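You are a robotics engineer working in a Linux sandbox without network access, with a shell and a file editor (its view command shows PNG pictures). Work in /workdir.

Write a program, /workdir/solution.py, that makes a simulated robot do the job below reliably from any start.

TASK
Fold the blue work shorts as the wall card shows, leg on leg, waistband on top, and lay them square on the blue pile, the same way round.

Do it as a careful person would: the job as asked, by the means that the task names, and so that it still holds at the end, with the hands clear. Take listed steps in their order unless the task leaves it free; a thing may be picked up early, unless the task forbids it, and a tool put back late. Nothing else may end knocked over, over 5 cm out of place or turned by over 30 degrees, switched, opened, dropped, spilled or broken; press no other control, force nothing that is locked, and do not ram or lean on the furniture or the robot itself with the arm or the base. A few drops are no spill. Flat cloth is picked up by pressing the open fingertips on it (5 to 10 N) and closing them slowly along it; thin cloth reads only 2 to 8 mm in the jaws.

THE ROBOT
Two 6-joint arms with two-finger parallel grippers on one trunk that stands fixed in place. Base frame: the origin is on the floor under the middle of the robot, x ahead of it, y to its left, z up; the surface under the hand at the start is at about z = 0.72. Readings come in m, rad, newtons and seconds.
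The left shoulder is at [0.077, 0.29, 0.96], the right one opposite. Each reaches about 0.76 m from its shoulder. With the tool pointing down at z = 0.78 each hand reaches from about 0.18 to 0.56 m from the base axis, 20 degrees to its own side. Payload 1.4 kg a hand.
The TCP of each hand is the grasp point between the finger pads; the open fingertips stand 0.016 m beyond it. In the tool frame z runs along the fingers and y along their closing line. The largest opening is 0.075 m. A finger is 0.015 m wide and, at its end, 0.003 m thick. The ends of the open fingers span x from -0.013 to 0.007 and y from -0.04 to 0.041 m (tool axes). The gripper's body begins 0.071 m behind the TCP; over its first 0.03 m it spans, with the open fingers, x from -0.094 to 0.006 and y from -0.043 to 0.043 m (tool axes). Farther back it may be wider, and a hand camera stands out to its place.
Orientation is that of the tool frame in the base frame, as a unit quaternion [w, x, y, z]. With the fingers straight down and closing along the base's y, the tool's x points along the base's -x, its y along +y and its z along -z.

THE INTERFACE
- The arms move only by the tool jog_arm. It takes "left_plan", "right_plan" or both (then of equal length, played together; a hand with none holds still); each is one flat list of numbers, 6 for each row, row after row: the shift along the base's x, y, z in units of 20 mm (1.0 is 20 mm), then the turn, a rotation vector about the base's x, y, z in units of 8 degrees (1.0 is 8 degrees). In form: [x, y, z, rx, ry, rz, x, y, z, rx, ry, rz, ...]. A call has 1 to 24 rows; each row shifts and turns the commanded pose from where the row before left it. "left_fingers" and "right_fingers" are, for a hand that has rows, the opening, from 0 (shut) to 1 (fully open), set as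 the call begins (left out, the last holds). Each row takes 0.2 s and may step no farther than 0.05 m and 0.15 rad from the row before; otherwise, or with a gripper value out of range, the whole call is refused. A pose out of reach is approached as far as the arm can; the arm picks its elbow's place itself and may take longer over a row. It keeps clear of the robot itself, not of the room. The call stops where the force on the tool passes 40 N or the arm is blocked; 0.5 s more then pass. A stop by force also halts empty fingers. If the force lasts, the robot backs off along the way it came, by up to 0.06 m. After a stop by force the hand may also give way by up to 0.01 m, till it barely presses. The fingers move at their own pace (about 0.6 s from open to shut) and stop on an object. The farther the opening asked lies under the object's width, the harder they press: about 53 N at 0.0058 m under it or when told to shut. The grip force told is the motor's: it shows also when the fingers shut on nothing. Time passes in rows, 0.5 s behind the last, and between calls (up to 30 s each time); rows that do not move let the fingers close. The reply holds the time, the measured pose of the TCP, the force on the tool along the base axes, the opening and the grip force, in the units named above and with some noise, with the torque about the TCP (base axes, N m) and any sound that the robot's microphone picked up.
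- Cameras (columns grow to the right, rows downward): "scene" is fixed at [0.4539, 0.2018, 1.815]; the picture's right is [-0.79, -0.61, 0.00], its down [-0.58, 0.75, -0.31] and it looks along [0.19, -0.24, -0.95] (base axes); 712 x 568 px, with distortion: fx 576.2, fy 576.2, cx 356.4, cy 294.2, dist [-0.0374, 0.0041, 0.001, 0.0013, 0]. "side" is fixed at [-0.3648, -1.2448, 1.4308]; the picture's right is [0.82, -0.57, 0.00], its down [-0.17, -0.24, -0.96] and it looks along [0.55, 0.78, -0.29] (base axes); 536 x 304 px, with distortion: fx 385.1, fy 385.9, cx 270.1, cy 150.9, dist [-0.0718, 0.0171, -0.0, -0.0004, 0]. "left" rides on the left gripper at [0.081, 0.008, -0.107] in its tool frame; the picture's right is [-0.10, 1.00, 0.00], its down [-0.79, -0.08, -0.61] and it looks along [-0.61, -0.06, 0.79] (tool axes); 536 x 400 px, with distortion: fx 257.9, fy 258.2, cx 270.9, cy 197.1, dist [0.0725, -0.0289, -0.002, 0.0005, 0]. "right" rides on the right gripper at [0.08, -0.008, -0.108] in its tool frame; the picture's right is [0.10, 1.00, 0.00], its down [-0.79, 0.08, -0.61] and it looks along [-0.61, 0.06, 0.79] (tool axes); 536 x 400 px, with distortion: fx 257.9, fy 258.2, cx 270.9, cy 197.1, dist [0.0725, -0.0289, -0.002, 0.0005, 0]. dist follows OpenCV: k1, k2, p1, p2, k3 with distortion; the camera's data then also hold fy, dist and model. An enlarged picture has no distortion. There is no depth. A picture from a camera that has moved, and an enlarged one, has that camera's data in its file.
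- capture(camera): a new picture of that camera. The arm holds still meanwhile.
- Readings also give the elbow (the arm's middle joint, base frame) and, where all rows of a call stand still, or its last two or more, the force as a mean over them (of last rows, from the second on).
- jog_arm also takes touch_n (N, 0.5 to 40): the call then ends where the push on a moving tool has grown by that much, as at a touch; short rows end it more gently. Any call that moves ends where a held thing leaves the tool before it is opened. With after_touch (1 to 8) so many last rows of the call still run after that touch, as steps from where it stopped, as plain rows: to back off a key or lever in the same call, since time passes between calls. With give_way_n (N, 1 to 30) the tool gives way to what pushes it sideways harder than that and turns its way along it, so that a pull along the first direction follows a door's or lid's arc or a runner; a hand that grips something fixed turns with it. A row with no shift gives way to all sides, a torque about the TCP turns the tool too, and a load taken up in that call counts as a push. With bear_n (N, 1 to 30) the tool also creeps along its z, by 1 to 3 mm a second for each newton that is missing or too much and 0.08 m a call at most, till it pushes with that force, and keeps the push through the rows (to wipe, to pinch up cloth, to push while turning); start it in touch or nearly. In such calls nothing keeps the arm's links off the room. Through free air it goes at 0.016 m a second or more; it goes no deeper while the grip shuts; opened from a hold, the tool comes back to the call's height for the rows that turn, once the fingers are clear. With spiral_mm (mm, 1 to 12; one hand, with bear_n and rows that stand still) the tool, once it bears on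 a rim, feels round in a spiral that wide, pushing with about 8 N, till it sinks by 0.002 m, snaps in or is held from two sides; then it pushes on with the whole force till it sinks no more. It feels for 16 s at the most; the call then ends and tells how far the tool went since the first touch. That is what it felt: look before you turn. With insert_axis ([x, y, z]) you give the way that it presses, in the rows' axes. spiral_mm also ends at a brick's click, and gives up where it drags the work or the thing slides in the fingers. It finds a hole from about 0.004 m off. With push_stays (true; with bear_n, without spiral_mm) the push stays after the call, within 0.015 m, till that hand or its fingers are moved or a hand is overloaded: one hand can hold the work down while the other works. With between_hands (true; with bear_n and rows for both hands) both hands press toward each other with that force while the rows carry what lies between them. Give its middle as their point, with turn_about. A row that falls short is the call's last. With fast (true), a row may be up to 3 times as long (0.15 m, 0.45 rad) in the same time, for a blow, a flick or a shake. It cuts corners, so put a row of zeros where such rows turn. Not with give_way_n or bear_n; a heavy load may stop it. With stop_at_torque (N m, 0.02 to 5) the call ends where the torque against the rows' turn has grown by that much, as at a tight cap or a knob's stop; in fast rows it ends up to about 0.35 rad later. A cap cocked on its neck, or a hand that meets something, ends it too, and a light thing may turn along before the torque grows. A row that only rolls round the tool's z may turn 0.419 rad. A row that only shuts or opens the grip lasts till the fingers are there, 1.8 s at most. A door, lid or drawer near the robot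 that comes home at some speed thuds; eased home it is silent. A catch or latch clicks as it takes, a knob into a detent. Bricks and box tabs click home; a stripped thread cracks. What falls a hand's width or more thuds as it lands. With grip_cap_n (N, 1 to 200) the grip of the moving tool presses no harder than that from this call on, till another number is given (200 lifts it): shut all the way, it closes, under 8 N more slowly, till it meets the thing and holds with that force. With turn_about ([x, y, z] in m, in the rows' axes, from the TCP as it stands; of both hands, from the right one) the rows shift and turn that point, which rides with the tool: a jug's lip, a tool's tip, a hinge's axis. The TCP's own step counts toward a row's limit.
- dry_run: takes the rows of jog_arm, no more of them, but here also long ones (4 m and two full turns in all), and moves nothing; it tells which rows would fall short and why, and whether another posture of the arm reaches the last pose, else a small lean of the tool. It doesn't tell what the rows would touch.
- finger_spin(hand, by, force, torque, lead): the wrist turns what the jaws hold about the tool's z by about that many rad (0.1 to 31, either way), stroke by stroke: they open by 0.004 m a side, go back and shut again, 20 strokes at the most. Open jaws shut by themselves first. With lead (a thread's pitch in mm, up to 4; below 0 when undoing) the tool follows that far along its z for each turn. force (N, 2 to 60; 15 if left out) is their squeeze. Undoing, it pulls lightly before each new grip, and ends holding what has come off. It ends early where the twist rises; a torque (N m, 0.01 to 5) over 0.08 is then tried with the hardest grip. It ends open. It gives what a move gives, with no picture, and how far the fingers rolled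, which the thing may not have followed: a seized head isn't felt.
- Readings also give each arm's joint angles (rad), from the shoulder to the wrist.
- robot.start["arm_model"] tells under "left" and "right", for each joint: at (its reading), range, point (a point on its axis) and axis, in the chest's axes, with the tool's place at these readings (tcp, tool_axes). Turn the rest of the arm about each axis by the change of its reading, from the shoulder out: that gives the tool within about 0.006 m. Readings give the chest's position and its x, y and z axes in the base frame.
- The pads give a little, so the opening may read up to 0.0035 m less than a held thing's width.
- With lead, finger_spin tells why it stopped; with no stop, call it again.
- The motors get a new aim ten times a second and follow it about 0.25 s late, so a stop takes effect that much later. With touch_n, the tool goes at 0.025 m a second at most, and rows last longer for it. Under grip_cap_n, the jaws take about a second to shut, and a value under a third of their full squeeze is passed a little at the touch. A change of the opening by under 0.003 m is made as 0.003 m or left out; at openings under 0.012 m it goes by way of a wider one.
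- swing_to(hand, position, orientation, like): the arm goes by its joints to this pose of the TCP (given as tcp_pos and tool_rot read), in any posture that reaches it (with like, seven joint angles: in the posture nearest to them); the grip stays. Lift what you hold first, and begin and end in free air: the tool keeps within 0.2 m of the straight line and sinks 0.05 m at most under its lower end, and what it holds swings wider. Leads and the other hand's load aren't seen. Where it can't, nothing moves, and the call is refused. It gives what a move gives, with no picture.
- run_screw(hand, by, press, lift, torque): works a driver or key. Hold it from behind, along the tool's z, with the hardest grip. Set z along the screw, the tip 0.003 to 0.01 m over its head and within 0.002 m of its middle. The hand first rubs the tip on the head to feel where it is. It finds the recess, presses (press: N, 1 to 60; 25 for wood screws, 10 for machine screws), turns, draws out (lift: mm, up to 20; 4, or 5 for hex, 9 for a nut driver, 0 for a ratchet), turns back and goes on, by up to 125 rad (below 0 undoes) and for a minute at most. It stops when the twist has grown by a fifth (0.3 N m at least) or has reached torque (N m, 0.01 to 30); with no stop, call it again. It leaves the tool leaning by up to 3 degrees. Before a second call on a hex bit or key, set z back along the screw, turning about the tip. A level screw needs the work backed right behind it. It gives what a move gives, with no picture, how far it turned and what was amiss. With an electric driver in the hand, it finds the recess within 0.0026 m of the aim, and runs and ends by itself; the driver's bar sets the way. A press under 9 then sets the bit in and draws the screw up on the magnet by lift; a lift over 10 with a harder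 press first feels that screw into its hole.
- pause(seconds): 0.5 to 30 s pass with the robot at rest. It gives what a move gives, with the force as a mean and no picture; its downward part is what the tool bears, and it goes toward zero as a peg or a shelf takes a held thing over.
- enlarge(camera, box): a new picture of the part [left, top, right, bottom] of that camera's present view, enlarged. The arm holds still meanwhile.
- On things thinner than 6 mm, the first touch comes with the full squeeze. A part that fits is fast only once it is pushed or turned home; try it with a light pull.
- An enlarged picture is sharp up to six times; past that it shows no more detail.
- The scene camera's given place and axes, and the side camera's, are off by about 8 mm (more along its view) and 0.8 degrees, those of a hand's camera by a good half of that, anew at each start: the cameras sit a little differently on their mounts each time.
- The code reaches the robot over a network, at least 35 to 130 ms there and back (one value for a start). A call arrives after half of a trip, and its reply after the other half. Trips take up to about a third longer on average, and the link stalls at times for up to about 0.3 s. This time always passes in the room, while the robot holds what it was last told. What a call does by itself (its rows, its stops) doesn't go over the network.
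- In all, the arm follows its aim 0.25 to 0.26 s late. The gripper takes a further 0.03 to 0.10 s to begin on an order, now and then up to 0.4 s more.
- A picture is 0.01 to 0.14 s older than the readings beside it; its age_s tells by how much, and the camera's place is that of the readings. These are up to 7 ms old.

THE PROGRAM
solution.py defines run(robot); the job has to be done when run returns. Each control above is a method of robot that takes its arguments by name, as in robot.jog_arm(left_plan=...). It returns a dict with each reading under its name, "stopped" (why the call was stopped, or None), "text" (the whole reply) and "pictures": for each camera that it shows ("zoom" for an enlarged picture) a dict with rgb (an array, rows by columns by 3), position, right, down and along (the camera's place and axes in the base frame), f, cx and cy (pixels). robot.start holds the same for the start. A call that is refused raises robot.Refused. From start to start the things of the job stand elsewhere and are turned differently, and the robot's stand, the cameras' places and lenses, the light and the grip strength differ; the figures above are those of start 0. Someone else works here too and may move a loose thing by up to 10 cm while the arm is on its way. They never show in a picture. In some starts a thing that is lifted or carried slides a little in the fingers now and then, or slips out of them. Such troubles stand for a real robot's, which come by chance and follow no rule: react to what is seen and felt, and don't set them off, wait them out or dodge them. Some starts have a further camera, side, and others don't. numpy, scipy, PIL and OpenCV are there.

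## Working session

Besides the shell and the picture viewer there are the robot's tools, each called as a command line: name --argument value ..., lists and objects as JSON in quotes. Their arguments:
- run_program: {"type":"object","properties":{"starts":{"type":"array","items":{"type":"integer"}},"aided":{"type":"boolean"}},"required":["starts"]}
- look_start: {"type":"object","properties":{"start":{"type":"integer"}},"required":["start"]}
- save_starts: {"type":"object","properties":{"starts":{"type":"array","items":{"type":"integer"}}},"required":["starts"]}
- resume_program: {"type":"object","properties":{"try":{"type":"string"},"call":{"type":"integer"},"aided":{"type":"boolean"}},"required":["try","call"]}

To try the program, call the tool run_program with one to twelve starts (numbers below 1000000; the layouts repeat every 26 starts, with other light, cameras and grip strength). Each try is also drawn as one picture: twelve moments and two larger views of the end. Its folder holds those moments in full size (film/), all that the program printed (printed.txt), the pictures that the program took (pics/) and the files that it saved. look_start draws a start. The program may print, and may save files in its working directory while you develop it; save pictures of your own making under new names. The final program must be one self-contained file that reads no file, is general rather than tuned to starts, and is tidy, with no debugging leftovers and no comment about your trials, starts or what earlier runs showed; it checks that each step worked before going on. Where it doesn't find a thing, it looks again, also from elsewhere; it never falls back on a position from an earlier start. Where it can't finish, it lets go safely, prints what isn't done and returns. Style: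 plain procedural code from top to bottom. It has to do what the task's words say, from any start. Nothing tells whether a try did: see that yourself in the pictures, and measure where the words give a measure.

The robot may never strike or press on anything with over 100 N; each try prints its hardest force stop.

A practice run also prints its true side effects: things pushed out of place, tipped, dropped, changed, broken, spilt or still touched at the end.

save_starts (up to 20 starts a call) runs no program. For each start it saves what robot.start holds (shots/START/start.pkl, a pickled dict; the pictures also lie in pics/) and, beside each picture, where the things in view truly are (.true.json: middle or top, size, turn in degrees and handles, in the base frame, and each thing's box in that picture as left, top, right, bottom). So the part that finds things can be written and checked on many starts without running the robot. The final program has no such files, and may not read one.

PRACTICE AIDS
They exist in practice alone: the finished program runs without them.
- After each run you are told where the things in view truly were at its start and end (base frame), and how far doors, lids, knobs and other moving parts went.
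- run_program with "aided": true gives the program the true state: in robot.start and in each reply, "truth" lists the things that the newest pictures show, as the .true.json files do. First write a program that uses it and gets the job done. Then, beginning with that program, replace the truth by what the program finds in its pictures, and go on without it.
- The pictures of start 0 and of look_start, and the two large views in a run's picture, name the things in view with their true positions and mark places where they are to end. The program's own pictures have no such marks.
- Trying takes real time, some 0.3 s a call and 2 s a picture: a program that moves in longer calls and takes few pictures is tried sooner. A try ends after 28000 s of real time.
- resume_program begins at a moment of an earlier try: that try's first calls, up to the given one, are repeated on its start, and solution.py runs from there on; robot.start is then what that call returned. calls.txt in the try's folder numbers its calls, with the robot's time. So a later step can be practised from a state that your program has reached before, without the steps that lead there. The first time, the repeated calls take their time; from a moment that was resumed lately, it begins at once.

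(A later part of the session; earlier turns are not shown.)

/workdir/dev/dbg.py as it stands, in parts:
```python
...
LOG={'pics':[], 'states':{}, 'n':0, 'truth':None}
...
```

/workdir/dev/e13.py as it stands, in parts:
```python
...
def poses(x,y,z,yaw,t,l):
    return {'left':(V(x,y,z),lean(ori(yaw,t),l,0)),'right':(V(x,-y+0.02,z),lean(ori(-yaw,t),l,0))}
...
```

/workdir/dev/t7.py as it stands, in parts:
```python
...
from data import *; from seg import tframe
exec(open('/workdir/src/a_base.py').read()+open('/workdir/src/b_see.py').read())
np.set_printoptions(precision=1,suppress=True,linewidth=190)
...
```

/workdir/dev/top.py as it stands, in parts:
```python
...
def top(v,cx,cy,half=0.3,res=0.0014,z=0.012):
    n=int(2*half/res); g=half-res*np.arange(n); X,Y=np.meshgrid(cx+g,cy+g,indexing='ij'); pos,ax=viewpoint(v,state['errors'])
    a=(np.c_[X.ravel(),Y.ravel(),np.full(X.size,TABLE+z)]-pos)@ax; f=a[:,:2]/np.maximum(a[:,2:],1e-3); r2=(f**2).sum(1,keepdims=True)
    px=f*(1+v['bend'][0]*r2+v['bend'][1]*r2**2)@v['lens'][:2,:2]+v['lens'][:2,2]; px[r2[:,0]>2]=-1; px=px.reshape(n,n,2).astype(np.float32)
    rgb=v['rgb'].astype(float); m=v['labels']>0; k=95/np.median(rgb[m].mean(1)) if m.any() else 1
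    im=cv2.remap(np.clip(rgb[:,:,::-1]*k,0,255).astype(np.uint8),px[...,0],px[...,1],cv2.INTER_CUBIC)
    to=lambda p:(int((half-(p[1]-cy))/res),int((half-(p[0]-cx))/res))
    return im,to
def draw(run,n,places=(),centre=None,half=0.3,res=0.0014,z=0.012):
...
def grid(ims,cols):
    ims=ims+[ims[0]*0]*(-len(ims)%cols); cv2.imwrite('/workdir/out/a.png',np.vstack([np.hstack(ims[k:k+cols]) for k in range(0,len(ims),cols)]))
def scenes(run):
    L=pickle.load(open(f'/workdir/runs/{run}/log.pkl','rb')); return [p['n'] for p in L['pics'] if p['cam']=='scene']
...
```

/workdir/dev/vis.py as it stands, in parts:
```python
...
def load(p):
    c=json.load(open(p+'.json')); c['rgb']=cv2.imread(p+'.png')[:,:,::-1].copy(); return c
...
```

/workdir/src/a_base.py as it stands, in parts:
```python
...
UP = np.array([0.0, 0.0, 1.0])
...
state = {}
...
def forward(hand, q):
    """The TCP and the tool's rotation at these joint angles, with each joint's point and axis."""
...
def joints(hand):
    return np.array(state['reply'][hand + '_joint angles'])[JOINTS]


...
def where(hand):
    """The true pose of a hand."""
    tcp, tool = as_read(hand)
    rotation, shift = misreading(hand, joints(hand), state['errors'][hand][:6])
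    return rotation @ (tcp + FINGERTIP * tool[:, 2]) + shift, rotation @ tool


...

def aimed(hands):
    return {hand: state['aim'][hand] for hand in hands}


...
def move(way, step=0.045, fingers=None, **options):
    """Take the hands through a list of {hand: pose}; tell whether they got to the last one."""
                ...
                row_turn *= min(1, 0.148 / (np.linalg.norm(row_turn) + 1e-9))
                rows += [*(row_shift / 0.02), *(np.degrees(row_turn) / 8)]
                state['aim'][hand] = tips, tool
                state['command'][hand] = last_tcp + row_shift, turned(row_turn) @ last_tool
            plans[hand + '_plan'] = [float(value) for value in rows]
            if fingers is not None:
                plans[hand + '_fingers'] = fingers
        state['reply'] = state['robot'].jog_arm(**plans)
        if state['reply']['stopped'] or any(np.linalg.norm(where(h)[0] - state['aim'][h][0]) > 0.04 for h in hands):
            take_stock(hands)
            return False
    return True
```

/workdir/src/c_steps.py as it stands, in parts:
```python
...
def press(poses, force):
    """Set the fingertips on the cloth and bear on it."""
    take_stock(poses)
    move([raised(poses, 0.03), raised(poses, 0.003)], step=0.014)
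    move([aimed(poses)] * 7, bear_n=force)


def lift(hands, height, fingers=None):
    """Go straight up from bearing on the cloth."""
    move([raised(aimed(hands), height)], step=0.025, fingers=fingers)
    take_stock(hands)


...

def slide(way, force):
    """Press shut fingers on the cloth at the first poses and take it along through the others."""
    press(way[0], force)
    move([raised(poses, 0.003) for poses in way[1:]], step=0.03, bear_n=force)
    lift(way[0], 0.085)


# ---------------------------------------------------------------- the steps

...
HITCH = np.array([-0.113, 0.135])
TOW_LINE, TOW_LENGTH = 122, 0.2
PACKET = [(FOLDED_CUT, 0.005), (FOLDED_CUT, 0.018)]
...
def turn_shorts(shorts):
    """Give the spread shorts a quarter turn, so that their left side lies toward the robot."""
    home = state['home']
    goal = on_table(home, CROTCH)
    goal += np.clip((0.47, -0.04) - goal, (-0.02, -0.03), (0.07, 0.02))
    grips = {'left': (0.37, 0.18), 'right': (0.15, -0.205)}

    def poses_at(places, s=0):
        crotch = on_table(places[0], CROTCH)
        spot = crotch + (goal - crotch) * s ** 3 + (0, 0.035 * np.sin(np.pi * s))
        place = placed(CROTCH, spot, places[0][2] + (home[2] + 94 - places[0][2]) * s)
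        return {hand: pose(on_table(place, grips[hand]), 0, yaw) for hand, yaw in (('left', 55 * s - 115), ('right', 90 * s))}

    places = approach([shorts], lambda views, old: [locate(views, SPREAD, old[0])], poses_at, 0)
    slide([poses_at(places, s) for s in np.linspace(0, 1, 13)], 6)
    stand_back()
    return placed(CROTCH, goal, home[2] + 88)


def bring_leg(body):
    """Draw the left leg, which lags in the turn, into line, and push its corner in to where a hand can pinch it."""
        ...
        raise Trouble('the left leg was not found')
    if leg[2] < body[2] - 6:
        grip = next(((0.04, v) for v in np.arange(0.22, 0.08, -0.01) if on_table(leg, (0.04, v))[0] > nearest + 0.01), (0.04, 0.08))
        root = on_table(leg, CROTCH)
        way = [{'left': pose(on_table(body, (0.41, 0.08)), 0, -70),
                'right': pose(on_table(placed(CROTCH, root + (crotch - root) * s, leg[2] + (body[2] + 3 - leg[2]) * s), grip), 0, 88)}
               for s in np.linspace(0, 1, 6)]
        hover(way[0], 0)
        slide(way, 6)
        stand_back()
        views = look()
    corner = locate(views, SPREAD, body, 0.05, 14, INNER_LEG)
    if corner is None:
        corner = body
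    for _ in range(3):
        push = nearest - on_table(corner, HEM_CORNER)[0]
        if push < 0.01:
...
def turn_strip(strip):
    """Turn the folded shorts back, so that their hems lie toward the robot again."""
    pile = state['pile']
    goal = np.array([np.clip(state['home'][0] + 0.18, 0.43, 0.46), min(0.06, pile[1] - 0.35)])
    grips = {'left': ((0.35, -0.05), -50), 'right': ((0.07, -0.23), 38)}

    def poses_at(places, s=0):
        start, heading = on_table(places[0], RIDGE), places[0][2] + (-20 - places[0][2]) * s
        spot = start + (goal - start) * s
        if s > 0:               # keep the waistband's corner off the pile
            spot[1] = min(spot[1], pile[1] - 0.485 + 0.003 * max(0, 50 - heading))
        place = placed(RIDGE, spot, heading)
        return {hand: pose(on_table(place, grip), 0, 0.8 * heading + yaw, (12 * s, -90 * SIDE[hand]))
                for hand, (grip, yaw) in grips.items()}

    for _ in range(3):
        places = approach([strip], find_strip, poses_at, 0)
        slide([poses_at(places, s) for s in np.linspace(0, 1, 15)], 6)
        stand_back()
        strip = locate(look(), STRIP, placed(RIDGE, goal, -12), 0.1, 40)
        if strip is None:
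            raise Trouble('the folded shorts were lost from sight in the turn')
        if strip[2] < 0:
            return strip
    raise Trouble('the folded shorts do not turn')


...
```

View /workdir/out/a.png

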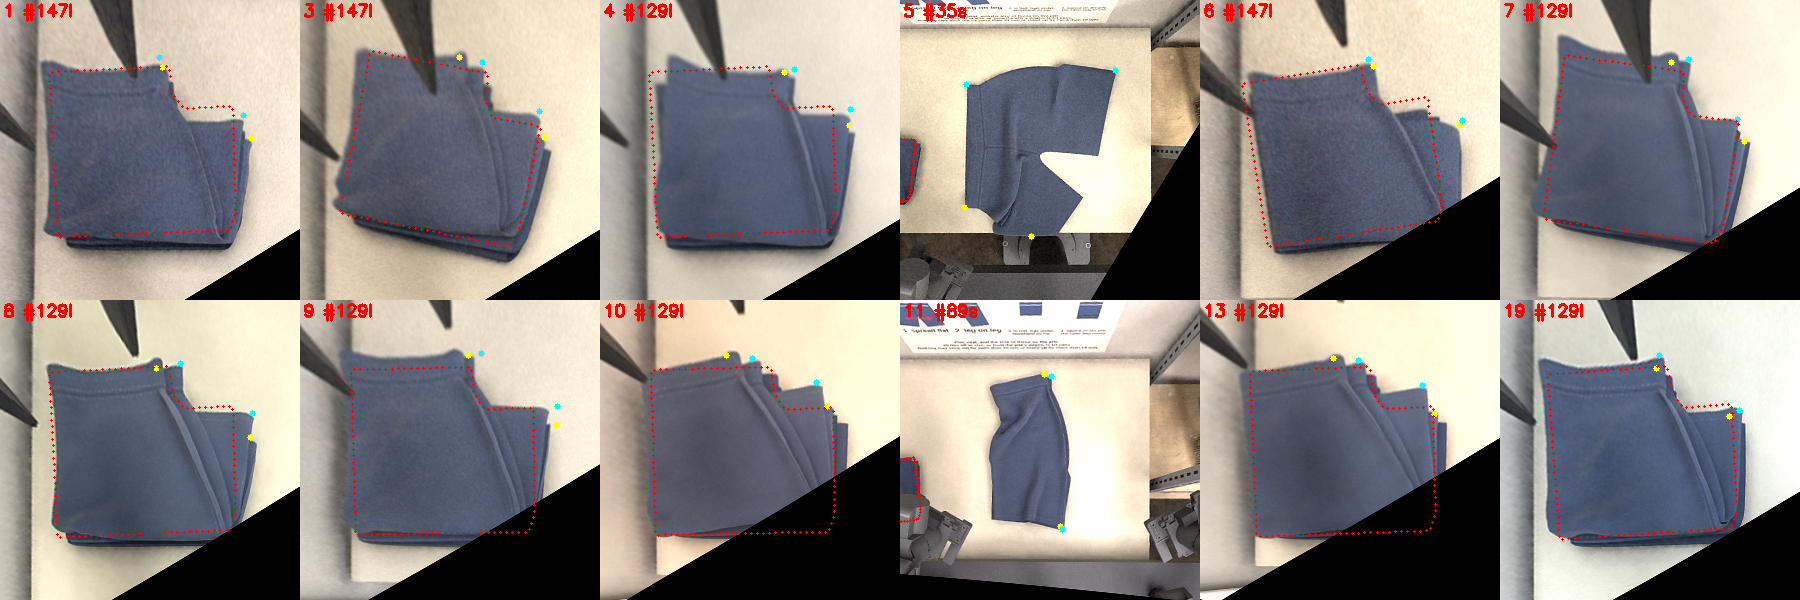

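```bash
cd /workdir && cat > /tmp/a.py <<'E'
exec(open('/workdir/dev/top.py').read())
ims=[]
for r in ('030_start11','029_start11'):
    for n in scenes(r)[-4:]:
        ims.append(draw(r,n,centre=(0.48,0.1),half=0.45,res=0.002))
grid(ims,4)
E
python /tmp/a.py; sed -n '/^#7[5-9]/,$p' runs/030_start11/log.txt | cut -c1-200 | head -30; grep -n "survey \[" -A4 runs/030_start11/log.txt
```

```text
#75 fold_leg_on_leg t=105.5 l p=[0.485 0.312 0.782] e=[-2.  5. -4.] r=[ 1.  1. -0.] z=[-0.25  0.02 -0.97] F=[-1.9, -0.1, -0.2] w=0.0189
#75 fold_leg_on_leg t=105.5 r p=[ 0.671 -0.096  0.788] e=[5. 0. 2.] r=[ 0. -1.  0.] z=[ 0.48  0.17 -0.86] F=[-3.6, -0.5, -1.7] w=0.0191
#76 stand_back   t=109.3 l p=[0.254 0.267 1.048] e=[-1.  7. -2.] r=[-0.  2. -0.] z=[ 0.28 -0.15 -0.95] F=[0.9, 1.4, 0.3] w=0.075
#76 stand_back   t=109.3 r p=[ 0.263 -0.26   1.054] e=[ 8. -0.  4.] r=[-1. -0. -0.] z=[ 0.31  0.12 -0.94] F=[0.0, 1.7, -1.3] w=0.0747
#79 TRUTH fold_leg_on_leg [[0.665, -0.11, 0.738], [0.68, -0.116, 0.722], [0.492, 0.334, 0.725], [0.467, 0.336, 0.739]] top 0.75 centre [0.467 0.093] open 0.51
#79 locate fold_leg_on_leg ['s', 'l', 'r'] guess [  0.367  -0.169 100.016] -> [ 0.366 -0.166 99.328] agree 1.00 differ 0.00 doubt [0.033 0.045 0.116] n 512
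#80 hover        t=113.5 l p=[0.359 0.188 0.795] e=[1. 0. 5.] r=[ 1. -1.  0.] z=[ 0.01  0.01 -1.  ] F=[0.2, 0.6, 0.4] w=0.0
#80 hover        t=113.5 r p=[ 0.579 -0.063  0.794] e=[-2. -3.  4.] r=[0. 1. 0.] z=[ 0.23  0.12 -0.97] F=[2.0, 1.5, -0.9] w=0.0
#83 TRUTH approach [[0.665, -0.11, 0.738], [0.68, -0.116, 0.722], [0.492, 0.334, 0.725], [0.467, 0.336, 0.739]] top 0.75 centre [0.467 0.093] open 0.51
#83 locate find_strip ['s', 'l', 'r'] guess [ 0.366 -0.166 99.328] -> [ 0.359 -0.162 97.68 ] agree 0.77 differ 0.00 doubt [0.035 0.023 0.114] n 488
#84 press        t=115.9 l p=[0.362 0.19  0.728] e=[-0. -2.  5.] r=[-0.  0.  0.] z=[-0.   -0.01 -1.  ] F=[-1.0, 1.2, 6.9] w=0.0
#84 press        t=115.9 r p=[ 0.581 -0.06   0.724] e=[3. 1. 1.] r=[ 0. -0.  0.] z=[ 0.19  0.09 -0.98] F=[-8.4, -6.4, 1.5] w=0.0
#85 press        t=117.9 l p=[0.362 0.19  0.728] e=[-0. -1.  5.] r=[-0.  0.  0.] z=[-0.01 -0.   -1.  ] F=[-1.0, 0.2, 7.7] w=0.0
#85 press        t=117.9 r p=[ 0.589 -0.057  0.718] e=[11.  5. -5.] r=[ 0. -1.  0.] z=[ 0.21  0.1  -0.97] F=[-3.8, -2.4, 4.3] w=0.0
#86 slide        t=123.2 l p=[0.616 0.103 0.735] e=[17.  9. 12.] r=[ -5. -20.   1.] z=[ 0.34 -0.28 -0.9 ] F=[-4.0, 3.1, 5.6] w=0.0
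#86 slide        t=123.2 r p=[0.319 0.045 0.721] e=[45. 24. -2.] r=[ 4. -6. -1.] z=[ 0.11  0.28 -0.95] F=[1.5, -2.8, 11.4] w=0.0
   >> False []
#87 lift         t=124.6 l p=[0.599 0.095 0.792] e=[-17.  -8. -28.] r=[-2.  0. -1.] z=[ 0.32 -0.32 -0.89] F=[-6.0, 2.9, -0.1] w=0.0
#87 lift         t=124.6 r p=[0.283 0.021 0.77 ] e=[-36. -24. -36.] r=[-5.  6.  1.] z=[-0.    0.19 -0.98] F=[-1.1, -0.3, -1.6] w=0.0
   >> False []
#88 stand_back   t=128.2 l p=[0.255 0.257 1.051] e=[-0. -3.  1.] r=[-0. -0. -0.] z=[ 0.31 -0.15 -0.94] F=[-0.8, -0.3, -1.1] w=0.075
#88 stand_back   t=128.2 r p=[ 0.255 -0.256  1.053] e=[-0.  4.  3.] r=[1. 0. 0.] z=[ 0.3   0.16 -0.94] F=[-0.7, 1.5, -2.4] w=0.075
#91 TRUTH turn_strip [[0.254, -0.033, 0.733], [0.244, -0.038, 0.722], [0.734, -0.004, 0.725], [0.74, 0.019, 0.738]] top 0.764 centre [0.5   0.071] open 0.44
#91 locate turn_strip ['s', 'l', 'r'] guess [  0.261   0.239 -12.   ] -> None agree 0.54 differ 0.26 doubt [0.06  0.059 0.209] n 288
Traceback (most recent call last):
  File "solution.py", line 855, in run
    else: _run(robot)
          ~~~~^^^^^^^
  File "solution.py", line 765, in run
    strip = turn_strip(strip)
14:#24 locate survey ['s', 'l', 'r', 'l'] guess [ 0.382  0.602 -0.317] -> [0.389 0.555 7.899] agree 0.67 differ 0.01 doubt [0.035 0.065 0.242] n 364
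15-#25 stand_back   t=35.8 l p=[0.256 0.261 1.048] e=[ 1.  1. -2.] r=[-0.  0. -0.] z=[ 0.3  -0.15 -0.94] F=[0.5, -0.1, -2.5] w=0.075
16-#25 stand_back   t=35.8 r p=[ 0.256 -0.26   1.049] e=[ 1.  0. -1.] r=[-0.  0.  0.] z=[ 0.31  0.15 -0.94] F=[-1.4, 0.7, -2.1] w=0.075
17:survey [ 0.183  0.048 -0.31 ] [0.395 0.559 8.507]
18-    scene [-0.   0.   0.   0.   0.  -0.   0.9  0.4 -0.3] [-4.7 -4.9 10.8]
19-    left [-0.2 -2.   1.9 -2.3 -0.1  1.  -0.5 -0.1  0.1] [-3.8  1.9 -8.4]
20-    right [ 0.7  3.  -3.3  4.2  2.7 -1.2  0.8  0.3 -0. ] [-2.  -3.2  0.9]
21-shorts err [-0.417  3.745 -0.175] pile err in frame [-0.638 -7.086  0.682]
```

View /workdir/out/a.png

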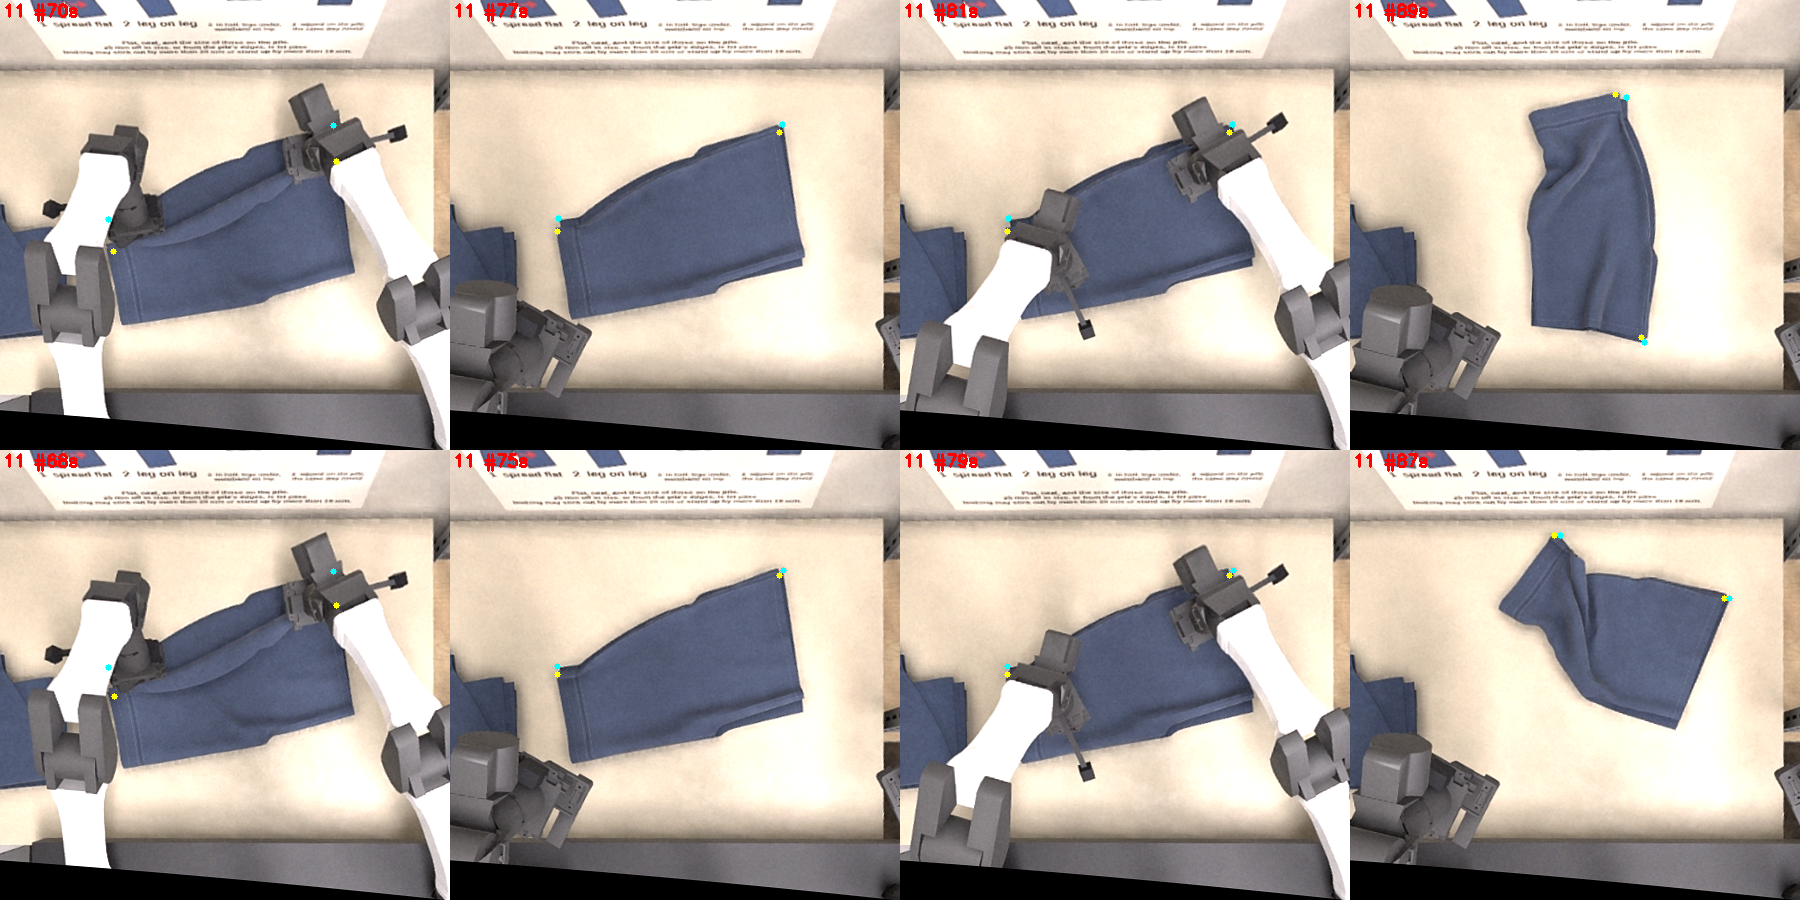

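```bash
cd /workdir && python - <<'E'
s=open('src/c_steps.py').read()
a=s.index('def slide(way, force):'); b=s.index('# ---------------------------------------------------------------- the steps')
s=s[:a]+'''def slide(way):
    """Press shut fingers on the cloth at the first poses and take it along through the others.

    Friction holds the soft arms back, so each stage aims ahead by what the last one lacked.
    """
    press(way[0], SLIDE_FORCE)
    lead = {hand: 0.003 * UP for hand in way[0]}
    for first in range(1, len(way), 2):
        stage = way[first:first + 2]
        if not move([shifted(poses, lead) for poses in stage], step=0.03, bear_n=SLIDE_FORCE):
            break
        for hand in lead:
            lead[hand][:2] = np.clip(lead[hand][:2] + 0.8 * (stage[-1][hand][0] - where(hand)[0])[:2], -0.04, 0.04)
    move([{hand: (np.r_[where(hand)[0][:2], tips[2]], tool) for hand, (tips, tool) in aimed(lead).items()}])
    lift(lead, 0.08)


'''+s[b:]
s=s.replace("for s in np.linspace(0, 1, 13)], 6)","for s in np.linspace(0, 1, 13)])").replace("slide(way, 6)","slide(way)").replace("np.linspace(0, 1, 15)], 6)","np.linspace(0, 1, 15)])")
s=s.replace("TOW_LINE, TOW_LENGTH","SLIDE_FORCE = 3\nTOW_LINE, TOW_LENGTH",1)
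open('src/c_steps.py','w').write(s)
s=open('src/a_base.py').read()
s=s.replace('''def aimed(hands):''','''def shifted(poses, shifts):
    return {hand: (tips + shifts[hand], tool) for hand, (tips, tool) in poses.items()}


def aimed(hands):''')
s=s.replace("state['aim'][h][0]) > 0.04 for","state['aim'][h][0]) > 0.07 for")
open('src/a_base.py','w').write(s)
E
cat > dev/y1.py <<'E'
def entry():
    if LOG['n']<30:
        b=turn_shorts(state['home']); b,c=bring_leg(b)
    else:
        turn_strip(np.array([0.366,-0.166,99.328]))
E
grep -n "" runs/030_start5/calls.txt | sed -n 23,27p | cut -c1-100; grep -n "" runs/030_start11/calls.txt | sed -n 75,81p | cut -c1-100; python dev/mk.py dev dev/y1.py 030_start5:25 030_start11:76
```

```text
23:23 23.9 s jog_arm
24:24 24.0 s capture
25:25 38.2 s jog_arm
26:26 41.9 s jog_arm
27:27 42.0 s capture
75:75 105.5 s jog_arm
76:76 109.3 s jog_arm
77:77 109.4 s capture
78:78 109.5 s capture
79:79 109.6 s capture
80:80 113.5 s jog_arm
81:81 113.6 s capture
```

resume_program --try "030_start5" --call 25 --aided true

```text
start 5: the program ran to its end; ended at 58 s after 15 calls; force stops 0; side effects: none; picture: runs/031_start5/film.png
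truly, at the start (base frame, m): blue work shorts middle [0.548, 0.026, 0.723], its own corners (two of the hem, then the upper outer ends) [[0.315, 0.346, 0.727], [0.306, -0.288, 0.727], [0.787, -0.176, 0.727], [0.792, 0.217, 0.731]], the middle of its top edge [0.79, 0.022, 0.722], 100% lying open
truly, at the end (base frame, m): blue work shorts middle [0.535, 0.115, 0.724], its own corners (two of the hem, then the upper outer ends) [[0.203, 0.269, 0.699], [0.584, -0.289, 0.724], [0.832, 0.139, 0.726], [0.543, 0.407, 0.73]], the middle of its top edge [0.687, 0.274, 0.722], 94% lying open
truly, parts that move: door lever turns from 0 (shut) to 40 (open) degrees: -0 at the start, -0 to -0 on the way, -0 at the end
# 34 slide False []
# 36 lift False []
Traceback (most recent call last):
  File "solution.py", line 868, in run
    state.update(st,robot=robot,reply=first); LOG.update(n=n+(first is not robot.start),frame=fr,last=last); entry()
                                                                                                             ~~~~~^^
  File "solution.py", line 881, in entry
    b=turn_shorts(state['home']); b,c=bring_leg(b)
                                      ~~~~~~~~~^^^
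  File "solution.py", line 577, in bring_leg
    raise Trouble('the left leg was not found')
<run_path>.Trouble: the left leg was not found
```

resume_program --try "030_start11" --call 76 --aided true

```text
start 11: the program ran to its end; ended at 133 s after 19 calls; force stops 0; side effects: none; picture: runs/032_start11/film.png
truly, at the start (base frame, m): blue work shorts middle [0.421, 0.045, 0.723], its own corners (two of the hem, then the upper outer ends) [[0.183, 0.362, 0.726], [0.183, -0.272, 0.726], [0.662, -0.154, 0.727], [0.662, 0.239, 0.731]], the middle of its top edge [0.663, 0.045, 0.722], 100% lying open; folded blue work shorts middle [0.394, 0.563, 0.744], turned -82.0 degrees; folded blue work shorts middle [0.376, 0.564, 0.728], turned -84.0 degrees
truly, at the end (base frame, m): blue work shorts middle [0.467, 0.042, 0.726], its own corners (two of the hem, then the upper outer ends) [[0.216, -0.084, 0.737], [0.205, -0.098, 0.722], [0.694, -0.049, 0.725], [0.702, -0.029, 0.739]], the middle of its top edge [0.712, 0.146, 0.723], 50% lying open; 22 mm equal elbow middle [0.574, -0.492, 1.048], turned -161.0 degrees; 22 mm equal elbow middle [0.525, -0.555, 1.048], turned -12.0 degrees; parts bin middle [0.57, -0.52, 1.093], turned -90.0 degrees
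truly, parts that move: door lever turns from 0 (shut) to 40 (open) degrees: -0 at the start, -0 to -0 on the way, -0 at the end
```

```bash
cd /workdir && grep -E "press|slide|lift" runs/031_start5/log.txt | cut -c1-200;echo; grep -E "press|slide|lift|locate" runs/032_start11/log.txt | cut -c1-200; cat > /tmp/a.py <<'E'
exec(open('/workdir/dev/top.py').read())
grid([draw(r,scenes(r)[-1],centre=(0.48,0.1),half=0.45,res=0.002) for r in ('031_start5','032_start11')],2)
E
python /tmp/a.py
```

```text
#30 press        t=44.5 l p=[0.677 0.203 0.722] e=[-1.  0. -1.] r=[-0.  0. -0.] z=[ 0.35 -0.06 -0.93] F=[-4.7, 0.7, 0.5] w=0.0
#30 press        t=44.5 r p=[ 0.455 -0.18   0.728] e=[-0.  0.  5.] r=[ 0. -0.  0.] z=[ 0.  0. -1.] F=[-3.8, -1.0, 3.9] w=0.0
#31 press        t=46.6 l p=[0.688 0.2   0.719] e=[10. -3. -4.] r=[-0. -1. -0.] z=[ 0.37 -0.06 -0.93] F=[-5.4, 1.1, 2.9] w=0.0
#31 press        t=46.6 r p=[ 0.455 -0.181  0.729] e=[-0.  0.  6.] r=[ 0. -0. -0.] z=[ 0.  0. -1.] F=[1.5, 0.8, 5.0] w=0.0
#32 slide        t=48.2 l p=[0.655 0.248 0.718] e=[ 31. -14.  -5.] r=[-1. -5. -2.] z=[ 0.24 -0.04 -0.97] F=[-6.5, 0.2, 4.4] w=0.0
#32 slide        t=48.2 r p=[ 0.51  -0.167  0.728] e=[-2. -0.  5.] r=[ 0.  1. -1.] z=[-0.02  0.   -1.  ] F=[8.9, 1.8, 1.1] w=0.0
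#33 slide        t=50.1 l p=[0.59  0.299 0.716] e=[ 56. -13.  -7.] r=[-1. -9. -2.] z=[ 0.15 -0.02 -0.99] F=[-3.0, -1.3, 7.4] w=0.0
#33 slide        t=50.1 r p=[ 0.567 -0.143  0.731] e=[-2.  0.  8.] r=[ 0.  1. -1.] z=[ 0.24  0.08 -0.97] F=[4.1, 1.5, 5.1] w=0.0
#34 slide        t=51.7 l p=[0.519 0.318 0.716] e=[72. -5. -7.] r=[  0. -12.  -2.] z=[ 0.2   0.   -0.98] F=[4.9, -1.0, 7.9] w=0.0
#34 slide        t=51.7 r p=[ 0.621 -0.115  0.733] e=[ 3.  0. 10.] r=[  9. -26.  -1.] z=[ 0.44  0.14 -0.88] F=[3.6, 0.7, 2.0] w=0.0
#35 slide        t=52.4 l p=[0.519 0.318 0.716] e=[-0.  0. -0.] r=[-0. -0.  0.] z=[ 0.2   0.   -0.98] F=[3.0, -1.4, 8.5] w=0.0
#35 slide        t=52.4 r p=[ 0.62  -0.115  0.732] e=[-0.  0. -0.] r=[0. 0. 0.] z=[ 0.44  0.15 -0.89] F=[-1.4, -0.8, 3.0] w=0.0
#36 lift         t=53.8 l p=[0.457 0.323 0.759] e=[-62.   5. -37.] r=[ 0. 12.  1.] z=[-0.01  0.01 -1.  ] F=[-0.3, 0.2, -2.6] w=0.0
#36 lift         t=53.8 r p=[ 0.613 -0.117  0.79 ] e=[ -7.  -2. -22.] r=[-1.  2.  0.] z=[ 0.42  0.14 -0.9 ] F=[-4.2, -3.1, -0.8] w=0.0

#80 locate find_strip ['s', 'l', 'r'] guess [ 0.366 -0.166 99.328] -> [ 0.358 -0.161 97.696] agree 0.79 differ 0.00 doubt [0.031 0.023 0.099] n 504
#81 press        t=115.4 l p=[0.359 0.192 0.729] e=[-1.  0.  6.] r=[-0.  0.  0.] z=[-0.01 -0.01 -1.  ] F=[2.1, 1.2, 3.0] w=0.0
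#81 press        t=115.4 r p=[ 0.58  -0.061  0.725] e=[3. 0. 2.] r=[ 0. -0.  0.] z=[ 0.2   0.09 -0.98] F=[2.2, -0.8, 0.2] w=0.0
#82 press        t=117.4 l p=[0.359 0.193 0.729] e=[-1.  0.  6.] r=[-0.  0.  0.] z=[-0.01 -0.01 -1.  ] F=[-0.8, 0.5, 6.2] w=0.0
#82 press        t=117.4 r p=[ 0.584 -0.057  0.718] e=[ 8.  3. -5.] r=[ 0. -1.  0.] z=[ 0.2   0.09 -0.98] F=[-8.2, -4.6, 4.2] w=0.0
#83 slide        t=119.0 l p=[0.384 0.211 0.729] e=[-15.  -8.   6.] r=[-2.  3. -0.] z=[-0.05 -0.06 -1.  ] F=[-3.2, -1.8, 4.7] w=0.0
#83 slide        t=119.0 r p=[ 0.56  -0.072  0.721] e=[28. 15. -2.] r=[ 2. -5.  1.] z=[ 0.09  0.06 -0.99] F=[-6.5, -3.8, 4.4] w=0.0
#84 slide        t=120.2 l p=[0.436 0.232 0.731] e=[-18.  -5.   8.] r=[-1.  3.  0.] z=[-0.06 -0.08 -1.  ] F=[-7.4, -0.4, 6.0] w=0.0
#84 slide        t=120.2 r p=[ 0.478 -0.105  0.697] e=[ 19.   7. -26.] r=[-0. -2.  1.] z=[ 0.04  0.06 -1.  ] F=[6.4, 2.7, 2.1] w=0.0
#85 slide        t=121.2 l p=[0.487 0.233 0.732] e=[-16.  -1.   9.] r=[0. 3. 0.] z=[-0.05 -0.09 -0.99] F=[-9.1, 1.1, 5.6] w=0.0
#85 slide        t=121.2 r p=[ 0.438 -0.097  0.699] e=[ 29.  11. -24.] r=[ 1. -4.  0.] z=[ 0.07  0.11 -0.99] F=[6.3, 0.6, 1.4] w=0.0
#86 slide        t=122.6 l p=[0.531 0.219 0.733] e=[-14.   6.  10.] r=[1. 3. 1.] z=[ 0.   -0.11 -0.99] F=[-1.1, 0.9, 3.9] w=0.0
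#86 slide        t=122.6 r p=[ 0.414 -0.071  0.718] e=[63. 25. -5.] r=[  4. -11.   0.] z=[ 0.19  0.18 -0.96] F=[5.4, 0.0, 10.2] w=0.0
#87 slide        t=124.2 l p=[0.572 0.186 0.733] e=[-5.  8. 10.] r=[2. 1. 1.] z=[ 0.18 -0.17 -0.97] F=[0.4, 1.1, 7.0] w=0.0
#87 slide        t=124.2 r p=[ 0.355 -0.054  0.72 ] e=[62. 27. -3.] r=[  4. -11.  -0.] z=[ 0.18  0.22 -0.96] F=[4.2, -1.4, 12.0] w=0.0
#88 slide        t=125.5 l p=[0.595 0.143 0.735] e=[ 1.  9. 12.] r=[ 1. -0.  1.] z=[ 0.25 -0.23 -0.94] F=[-6.9, 2.2, 5.0] w=0.0
#88 slide        t=125.5 r p=[ 0.308 -0.025  0.722] e=[50. 23. -1.] r=[ 4. -8. -1.] z=[ 0.14  0.24 -0.96] F=[4.6, -1.8, 10.8] w=0.0
#89 slide        t=126.9 l p=[0.607 0.094 0.736] e=[ 7.  9. 13.] r=[ 1. -1.  2.] z=[ 0.31 -0.29 -0.9 ] F=[8.3, -1.3, 2.6] w=0.0
#89 slide        t=126.9 r p=[0.264 0.011 0.722] e=[30. 14. -1.] r=[ 2. -5. -0.] z=[ 0.08  0.25 -0.97] F=[1.4, -3.0, 9.5] w=0.0
#90 slide        t=127.7 l p=[0.608 0.097 0.735] e=[ 2.  2. 12.] r=[ 1. -1.  1.] z=[ 0.3  -0.3  -0.91] F=[-10.0, 4.5, 3.6] w=0.0
#90 slide        t=127.7 r p=[0.267 0.01  0.721] e=[ 3. -1. -2.] r=[-0.  1.  0.] z=[-0.01  0.2  -0.98] F=[-1.4, -2.4, 8.7] w=0.0
#91 lift         t=129.1 l p=[0.604 0.096 0.796] e=[-3.  1. -7.] r=[1. 0. 0.] z=[ 0.31 -0.32 -0.9 ] F=[8.0, -3.3, -0.6] w=0.0
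#91 lift         t=129.1 r p=[0.268 0.01  0.783] e=[  3.  -1. -20.] r=[-0.  0.  0.] z=[-0.01  0.21 -0.98] F=[-0.2, -0.2, -1.2] w=0.0
#95 locate turn_strip ['s', 'l', 'r'] guess [  0.261   0.239 -12.   ] -> [ 0.252  0.216 -8.221] agree 0.99 differ 0.01 doubt [0.051 0.042 0.166] n 521Traceback (most recent call last):
  File "/tmp/a.py", line 2, in <module>
    grid([draw(r,scenes(r)[-1],centre=(0.48,0.1),half=0.45,res=0.002) for r in ('031_start5','032_start11')],2)
          ~~~~^^^^^^^^^^^^^^^^^^^^^^^^^^^^^^^^^^^^^^^^^^^^^^^^^^^^^^^
  File "<string>", line 16, in draw
  File "<string>", line 63, in on_table
TypeError: 'NoneType' object is not subscriptable
```

View /workdir/out/a.png

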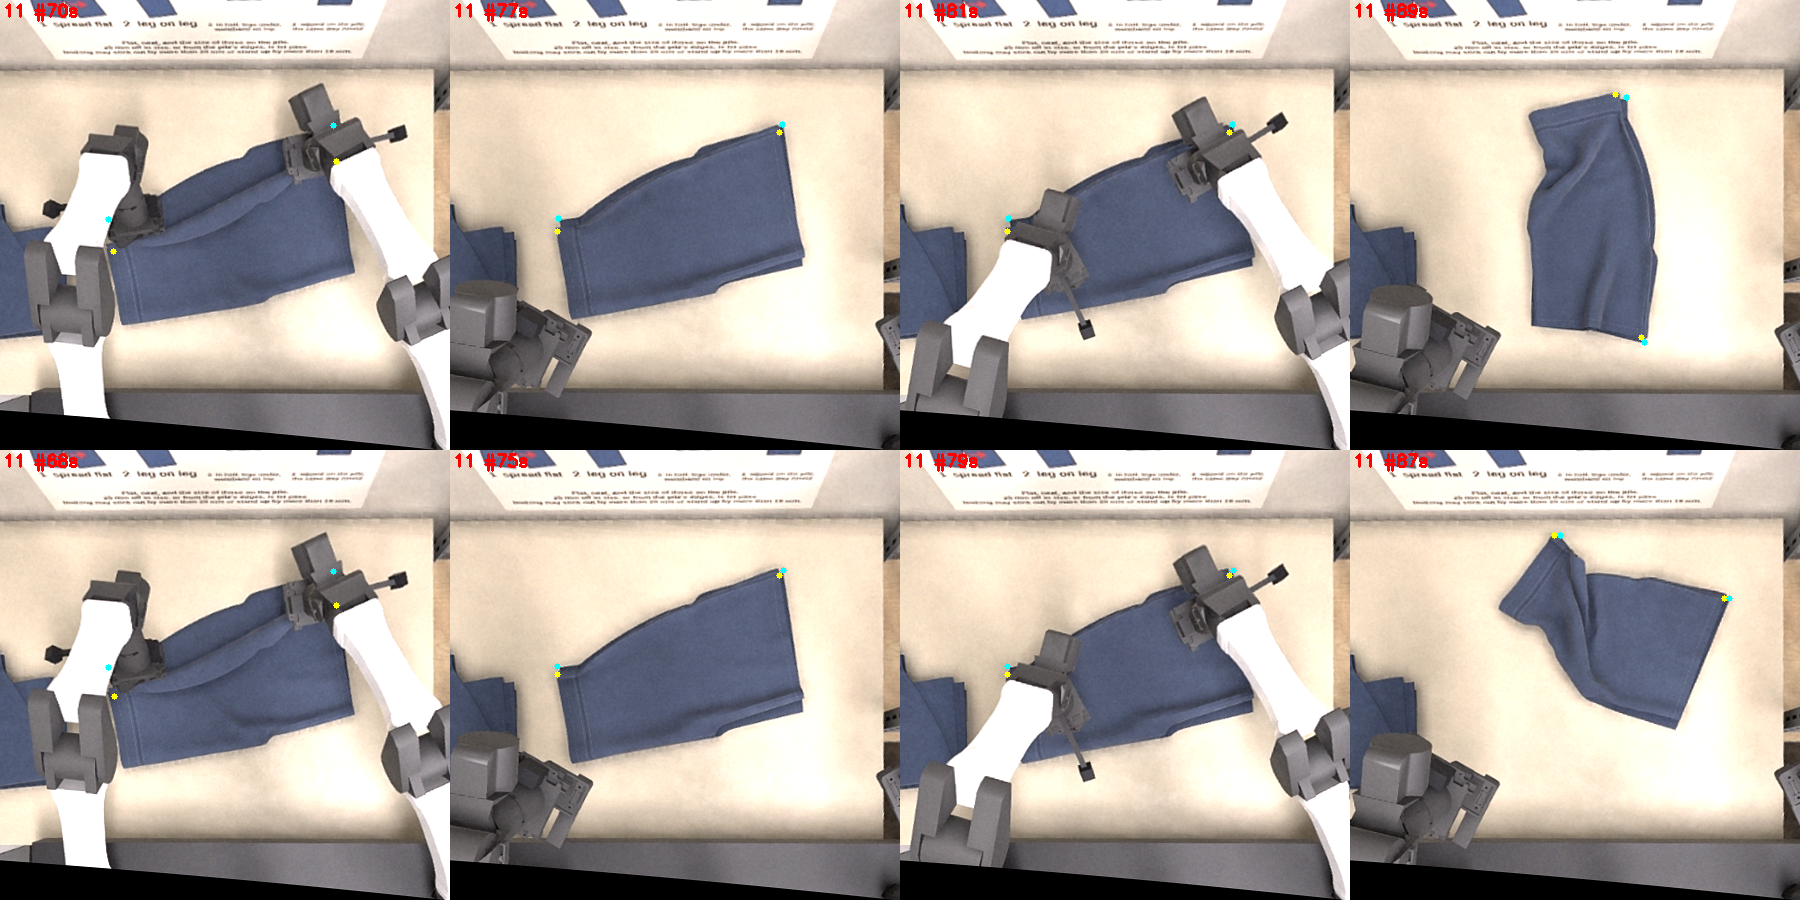

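```bash
cd /workdir && cat > /tmp/a.py <<'E'
exec(open('/workdir/dev/off.py').read())
for run,h,rng in (('032_start11','right',range(81,92)),('031_start5','left',range(30,37)),('031_start5','right',range(30,37))):
    L=pickle.load(open(f'/workdir/runs/{run}/log.pkl','rb')); print(run,h)
    for n in rng:
        st,last,_=L['states'][n]; state.update(st,reply=last); q=joints(h); tcp,R,P,A=forward(h,q)
        F=np.array(last[h+'_wrist_force']);T=np.array(last[h+'_wrist_torque']); tau=np.cross(A,tcp-P)@F+A@T
        print(n,np.array(last[h+'_tcp_pos']),where(h)[0],'q',np.degrees(q).round(1),'F',F,'T',T,'tau',tau.round(2))
    print(np.c_[P,A])
E
python /tmp/a.py
```

```text
032_start11 right
81 [ 0.586 -0.056  0.754] [ 0.58  -0.061  0.725] q [ 28.8  70.8  46.8  46.2  88.3 -85.7] F [ 2.2 -0.8  0.2] T [-0.05  0.02  0.01] tau [-0.95 -0.39 -0.47 -0.33  0.32 -0.09]
82 [ 0.59  -0.052  0.748] [ 0.584 -0.057  0.718] q [ 28.8  73.1  43.8  46.6  88.4 -85.6] F [-8.2 -4.6  4.2] T [0.05 0.02 0.03] tau [-0.38 -0.37  1.41  1.9   0.22  0.33]
83 [ 0.568 -0.065  0.749] [ 0.56  -0.072  0.721] q [ 28.2  77.   33.6  59.1  86.9 -73.7] F [-6.5 -3.8  4.4] T [-0.05 -0.05  0.01] tau [-0.4  -0.8   0.78  1.65  0.3   0.26]
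84 [ 0.483 -0.099  0.722] [ 0.478 -0.105  0.697] q [ 28.5  58.2  77.6  36.8  85.6 -59.6] F [6.4 2.7 2.1] T [-0.12  0.02  0.03] tau [-0.11 -2.51 -3.   -1.63  0.24 -0.32]
85 [ 0.441 -0.092  0.725] [ 0.438 -0.097  0.699] q [ 30.5  50.4  92.4  26.3  84.2 -43.8] F [6.3 0.6 1.4] T [-0.06 -0.06  0.04] tau [-1.04 -1.95 -2.63 -1.44  0.53 -0.32]
86 [ 0.413 -0.068  0.744] [ 0.414 -0.071  0.718] q [ 34.   41.9 104.7  14.5  84.8 -26.8] F [ 5.4  0.  10.2] T [-0.1   0.08  0.09] tau [-1.16 -4.95 -4.03 -1.38  0.55 -0.32]
87 [ 0.353 -0.051  0.746] [ 0.355 -0.054  0.72 ] q [ 38.8  35.8 116.1   7.9  84.4  -8.3] F [ 4.2 -1.4 12. ] T [-0.1  -0.04  0.06] tau [-1.4  -4.86 -3.52 -1.05  0.59 -0.25]
88 [ 0.306 -0.023  0.748] [ 0.308 -0.025  0.722] q [ 44.1  33.9 119.6   6.9  83.   10.9] F [ 4.6 -1.8 10.8] T [-0.16 -0.05  0.04] tau [-1.68 -4.13 -2.99 -0.84  0.59 -0.17]
89 [0.263 0.013 0.749] [0.264 0.011 0.722] q [ 50.1  34.6 118.7   8.6  81.9  30.5] F [ 1.4 -3.   9.5] T [-0.1  -0.06 -0.02] tau [-1.07 -3.   -1.27  0.02  0.16 -0.04]
90 [0.268 0.013 0.747] [0.267 0.01  0.721] q [ 48.4  38.9 111.1  17.6  79.2  28.7] F [-1.4 -2.4  8.7] T [-0.16 -0.02 -0.03] tau [-0.09 -2.38 -0.38  0.64 -0.26  0.05]
91 [0.268 0.012 0.807] [0.268 0.01  0.783] q [ 48.4  30.  108.9  28.4  79.1  28.6] F [-0.2 -0.2 -1.2] T [ 0.05 -0.02  0.  ] tau [ 0.02  0.41  0.32  0.03  0.04 -0.02]
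[[ 0.06  -0.3    0.919  0.     0.     1.   ]
 [ 0.073 -0.285  0.96  -0.748  0.664  0.   ]
 [ 0.161 -0.186  1.188 -0.748  0.664  0.   ]
 [ 0.298 -0.032  1.043 -0.748  0.664  0.   ]
 [ 0.334  0.009  0.98  -0.648 -0.73  -0.219]
 [ 0.309 -0.01   0.937  0.001  0.286 -0.958]]
031_start5 left
30 [0.679 0.202 0.748] [0.677 0.203 0.722] q [  13.3   76.4   40.7   39.5   91.3 -102. ] F [-4.7  0.7  0.5] T [ 0.03 -0.04  0.02] tau [0.01 0.67 1.09 0.94 0.09 0.18]
31 [0.691 0.199 0.746] [0.688 0.2   0.719] q [  13.4   81.3   31.5   42.7   91.5 -102. ] F [-5.4  1.1  2.9] T [-0.01 -0.02 -0.03] tau [-0.12 -0.64  0.34  0.84  0.19  0.14]
32 [0.659 0.247 0.743] [0.655 0.248 0.718] q [  9.2  77.3  37.1  49.1  90.1 -98.2] F [-6.5  0.2  4.4] T [-0.09 -0.05  0.  ] tau [ 0.22 -1.21  0.29  1.08  0.05  0.23]
33 [0.593 0.299 0.739] [0.59  0.299 0.716] q [  4.7  62.1  67.3  39.   89.4 -93.8] F [-3.  -1.3  7.4] T [-0.1  -0.02 -0.09] tau [ 0.79 -3.18 -1.1   0.27 -0.04 -0.01]
34 [0.52  0.318 0.739] [0.519 0.318 0.716] q [  3.6  47.2  98.1  20.5  90.9 -85.7] F [ 4.9 -1.   7.9] T [-0.06  0.03 -0.05] tau [ 0.6  -4.53 -3.89 -1.57  0.11 -0.33]
35 [0.52  0.318 0.739] [0.519 0.318 0.716] q [  3.6  47.2  98.1  20.4  90.8 -85.7] F [ 3.  -1.4  8.5] T [-0.05 -0.02 -0.02] tau [ 0.72 -4.43 -3.34 -1.22  0.09 -0.23]
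36 [0.461 0.322 0.779] [0.457 0.323 0.759] q [  3.2  39.5  99.2  39.4  90.4 -84.7] F [-0.3  0.2 -2.6] T [ 0.05 -0.07 -0.06] tau [-0.03  0.97  0.6   0.02 -0.03 -0.04]
[[ 0.06   0.3    0.919  0.     0.    -1.   ]
 [ 0.08   0.299  0.96   0.056  0.998  0.   ]
 [ 0.248  0.289  1.164  0.056  0.998  0.   ]
 [ 0.454  0.278  1.019  0.056  0.998  0.   ]
 [ 0.496  0.275  0.947  0.998 -0.056  0.034]
 [ 0.458  0.278  0.91  -0.034 -0.005  0.999]]
031_start5 right
30 [ 0.452 -0.181  0.74 ] [ 0.455 -0.18   0.728] q [14.9 57.7 75.1 50.3 90.6 20.8] F [-3.8 -1.   3.9] T [ 0.   -0.08  0.03] tau [ 0.09 -0.73  0.69  1.07 -0.03 -0.09]
31 [ 0.452 -0.181  0.741] [ 0.455 -0.181  0.729] q [14.9 57.7 75.1 50.3 90.6 20.8] F [1.5 0.8 5. ] T [-0.01  0.01  0.01] tau [ 0.15 -2.3  -1.42 -0.11 -0.13  0.03]
32 [ 0.501 -0.17   0.739] [ 0.51  -0.167  0.728] q [15.8 74.9 41.  68.4 90.2  7.4] F [8.9 1.8 1.1] T [-0.06 -0.01 -0.05] tau [-0.42 -2.47 -2.82 -2.07  0.16  0.07]
33 [ 0.554 -0.147  0.738] [ 0.567 -0.143  0.731] q [17.8 70.9 47.6 50.4 90.4 -5.5] F [4.1 1.5 5.1] T [ 0.02  0.09 -0.03] tau [ 0.08 -3.42 -2.53 -1.   -0.05  0.02]
34 [ 0.605 -0.121  0.734] [ 0.621 -0.115  0.733] q [ 20.1  71.7  48.8  35.1  91.7 -18.7] F [3.6 0.7 2. ] T [-0.02  0.08  0.01] tau [-0.25 -1.84 -1.64 -0.89  0.09 -0.09]
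35 [ 0.604 -0.121  0.734] [ 0.62  -0.115  0.732] q [ 20.1  71.8  48.8  35.1  91.7 -18.7] F [-1.4 -0.8  3. ] T [ 0.    0.   -0.03] tau [-0.21 -1.3  -0.41  0.19  0.12  0.02]
36 [ 0.598 -0.123  0.793] [ 0.613 -0.117  0.79 ] q [ 20.1  66.6  44.9  45.9  91.6 -18.8] F [-4.2 -3.1 -0.8] T [ 0.03 -0.13  0.01] tau [-0.91  1.14  1.47  1.1   0.28 -0.  ]
[[ 0.06  -0.3    0.919  0.     0.     1.   ]
 [ 0.079 -0.293  0.96  -0.344  0.939  0.   ]
 [ 0.306 -0.21   1.065 -0.344  0.939 -0.   ]
 [ 0.541 -0.124  1.031 -0.344  0.939 -0.   ]
 [ 0.602 -0.102  0.978 -0.867 -0.317 -0.385]
 [ 0.581 -0.111  0.93   0.371  0.106 -0.923]]
```

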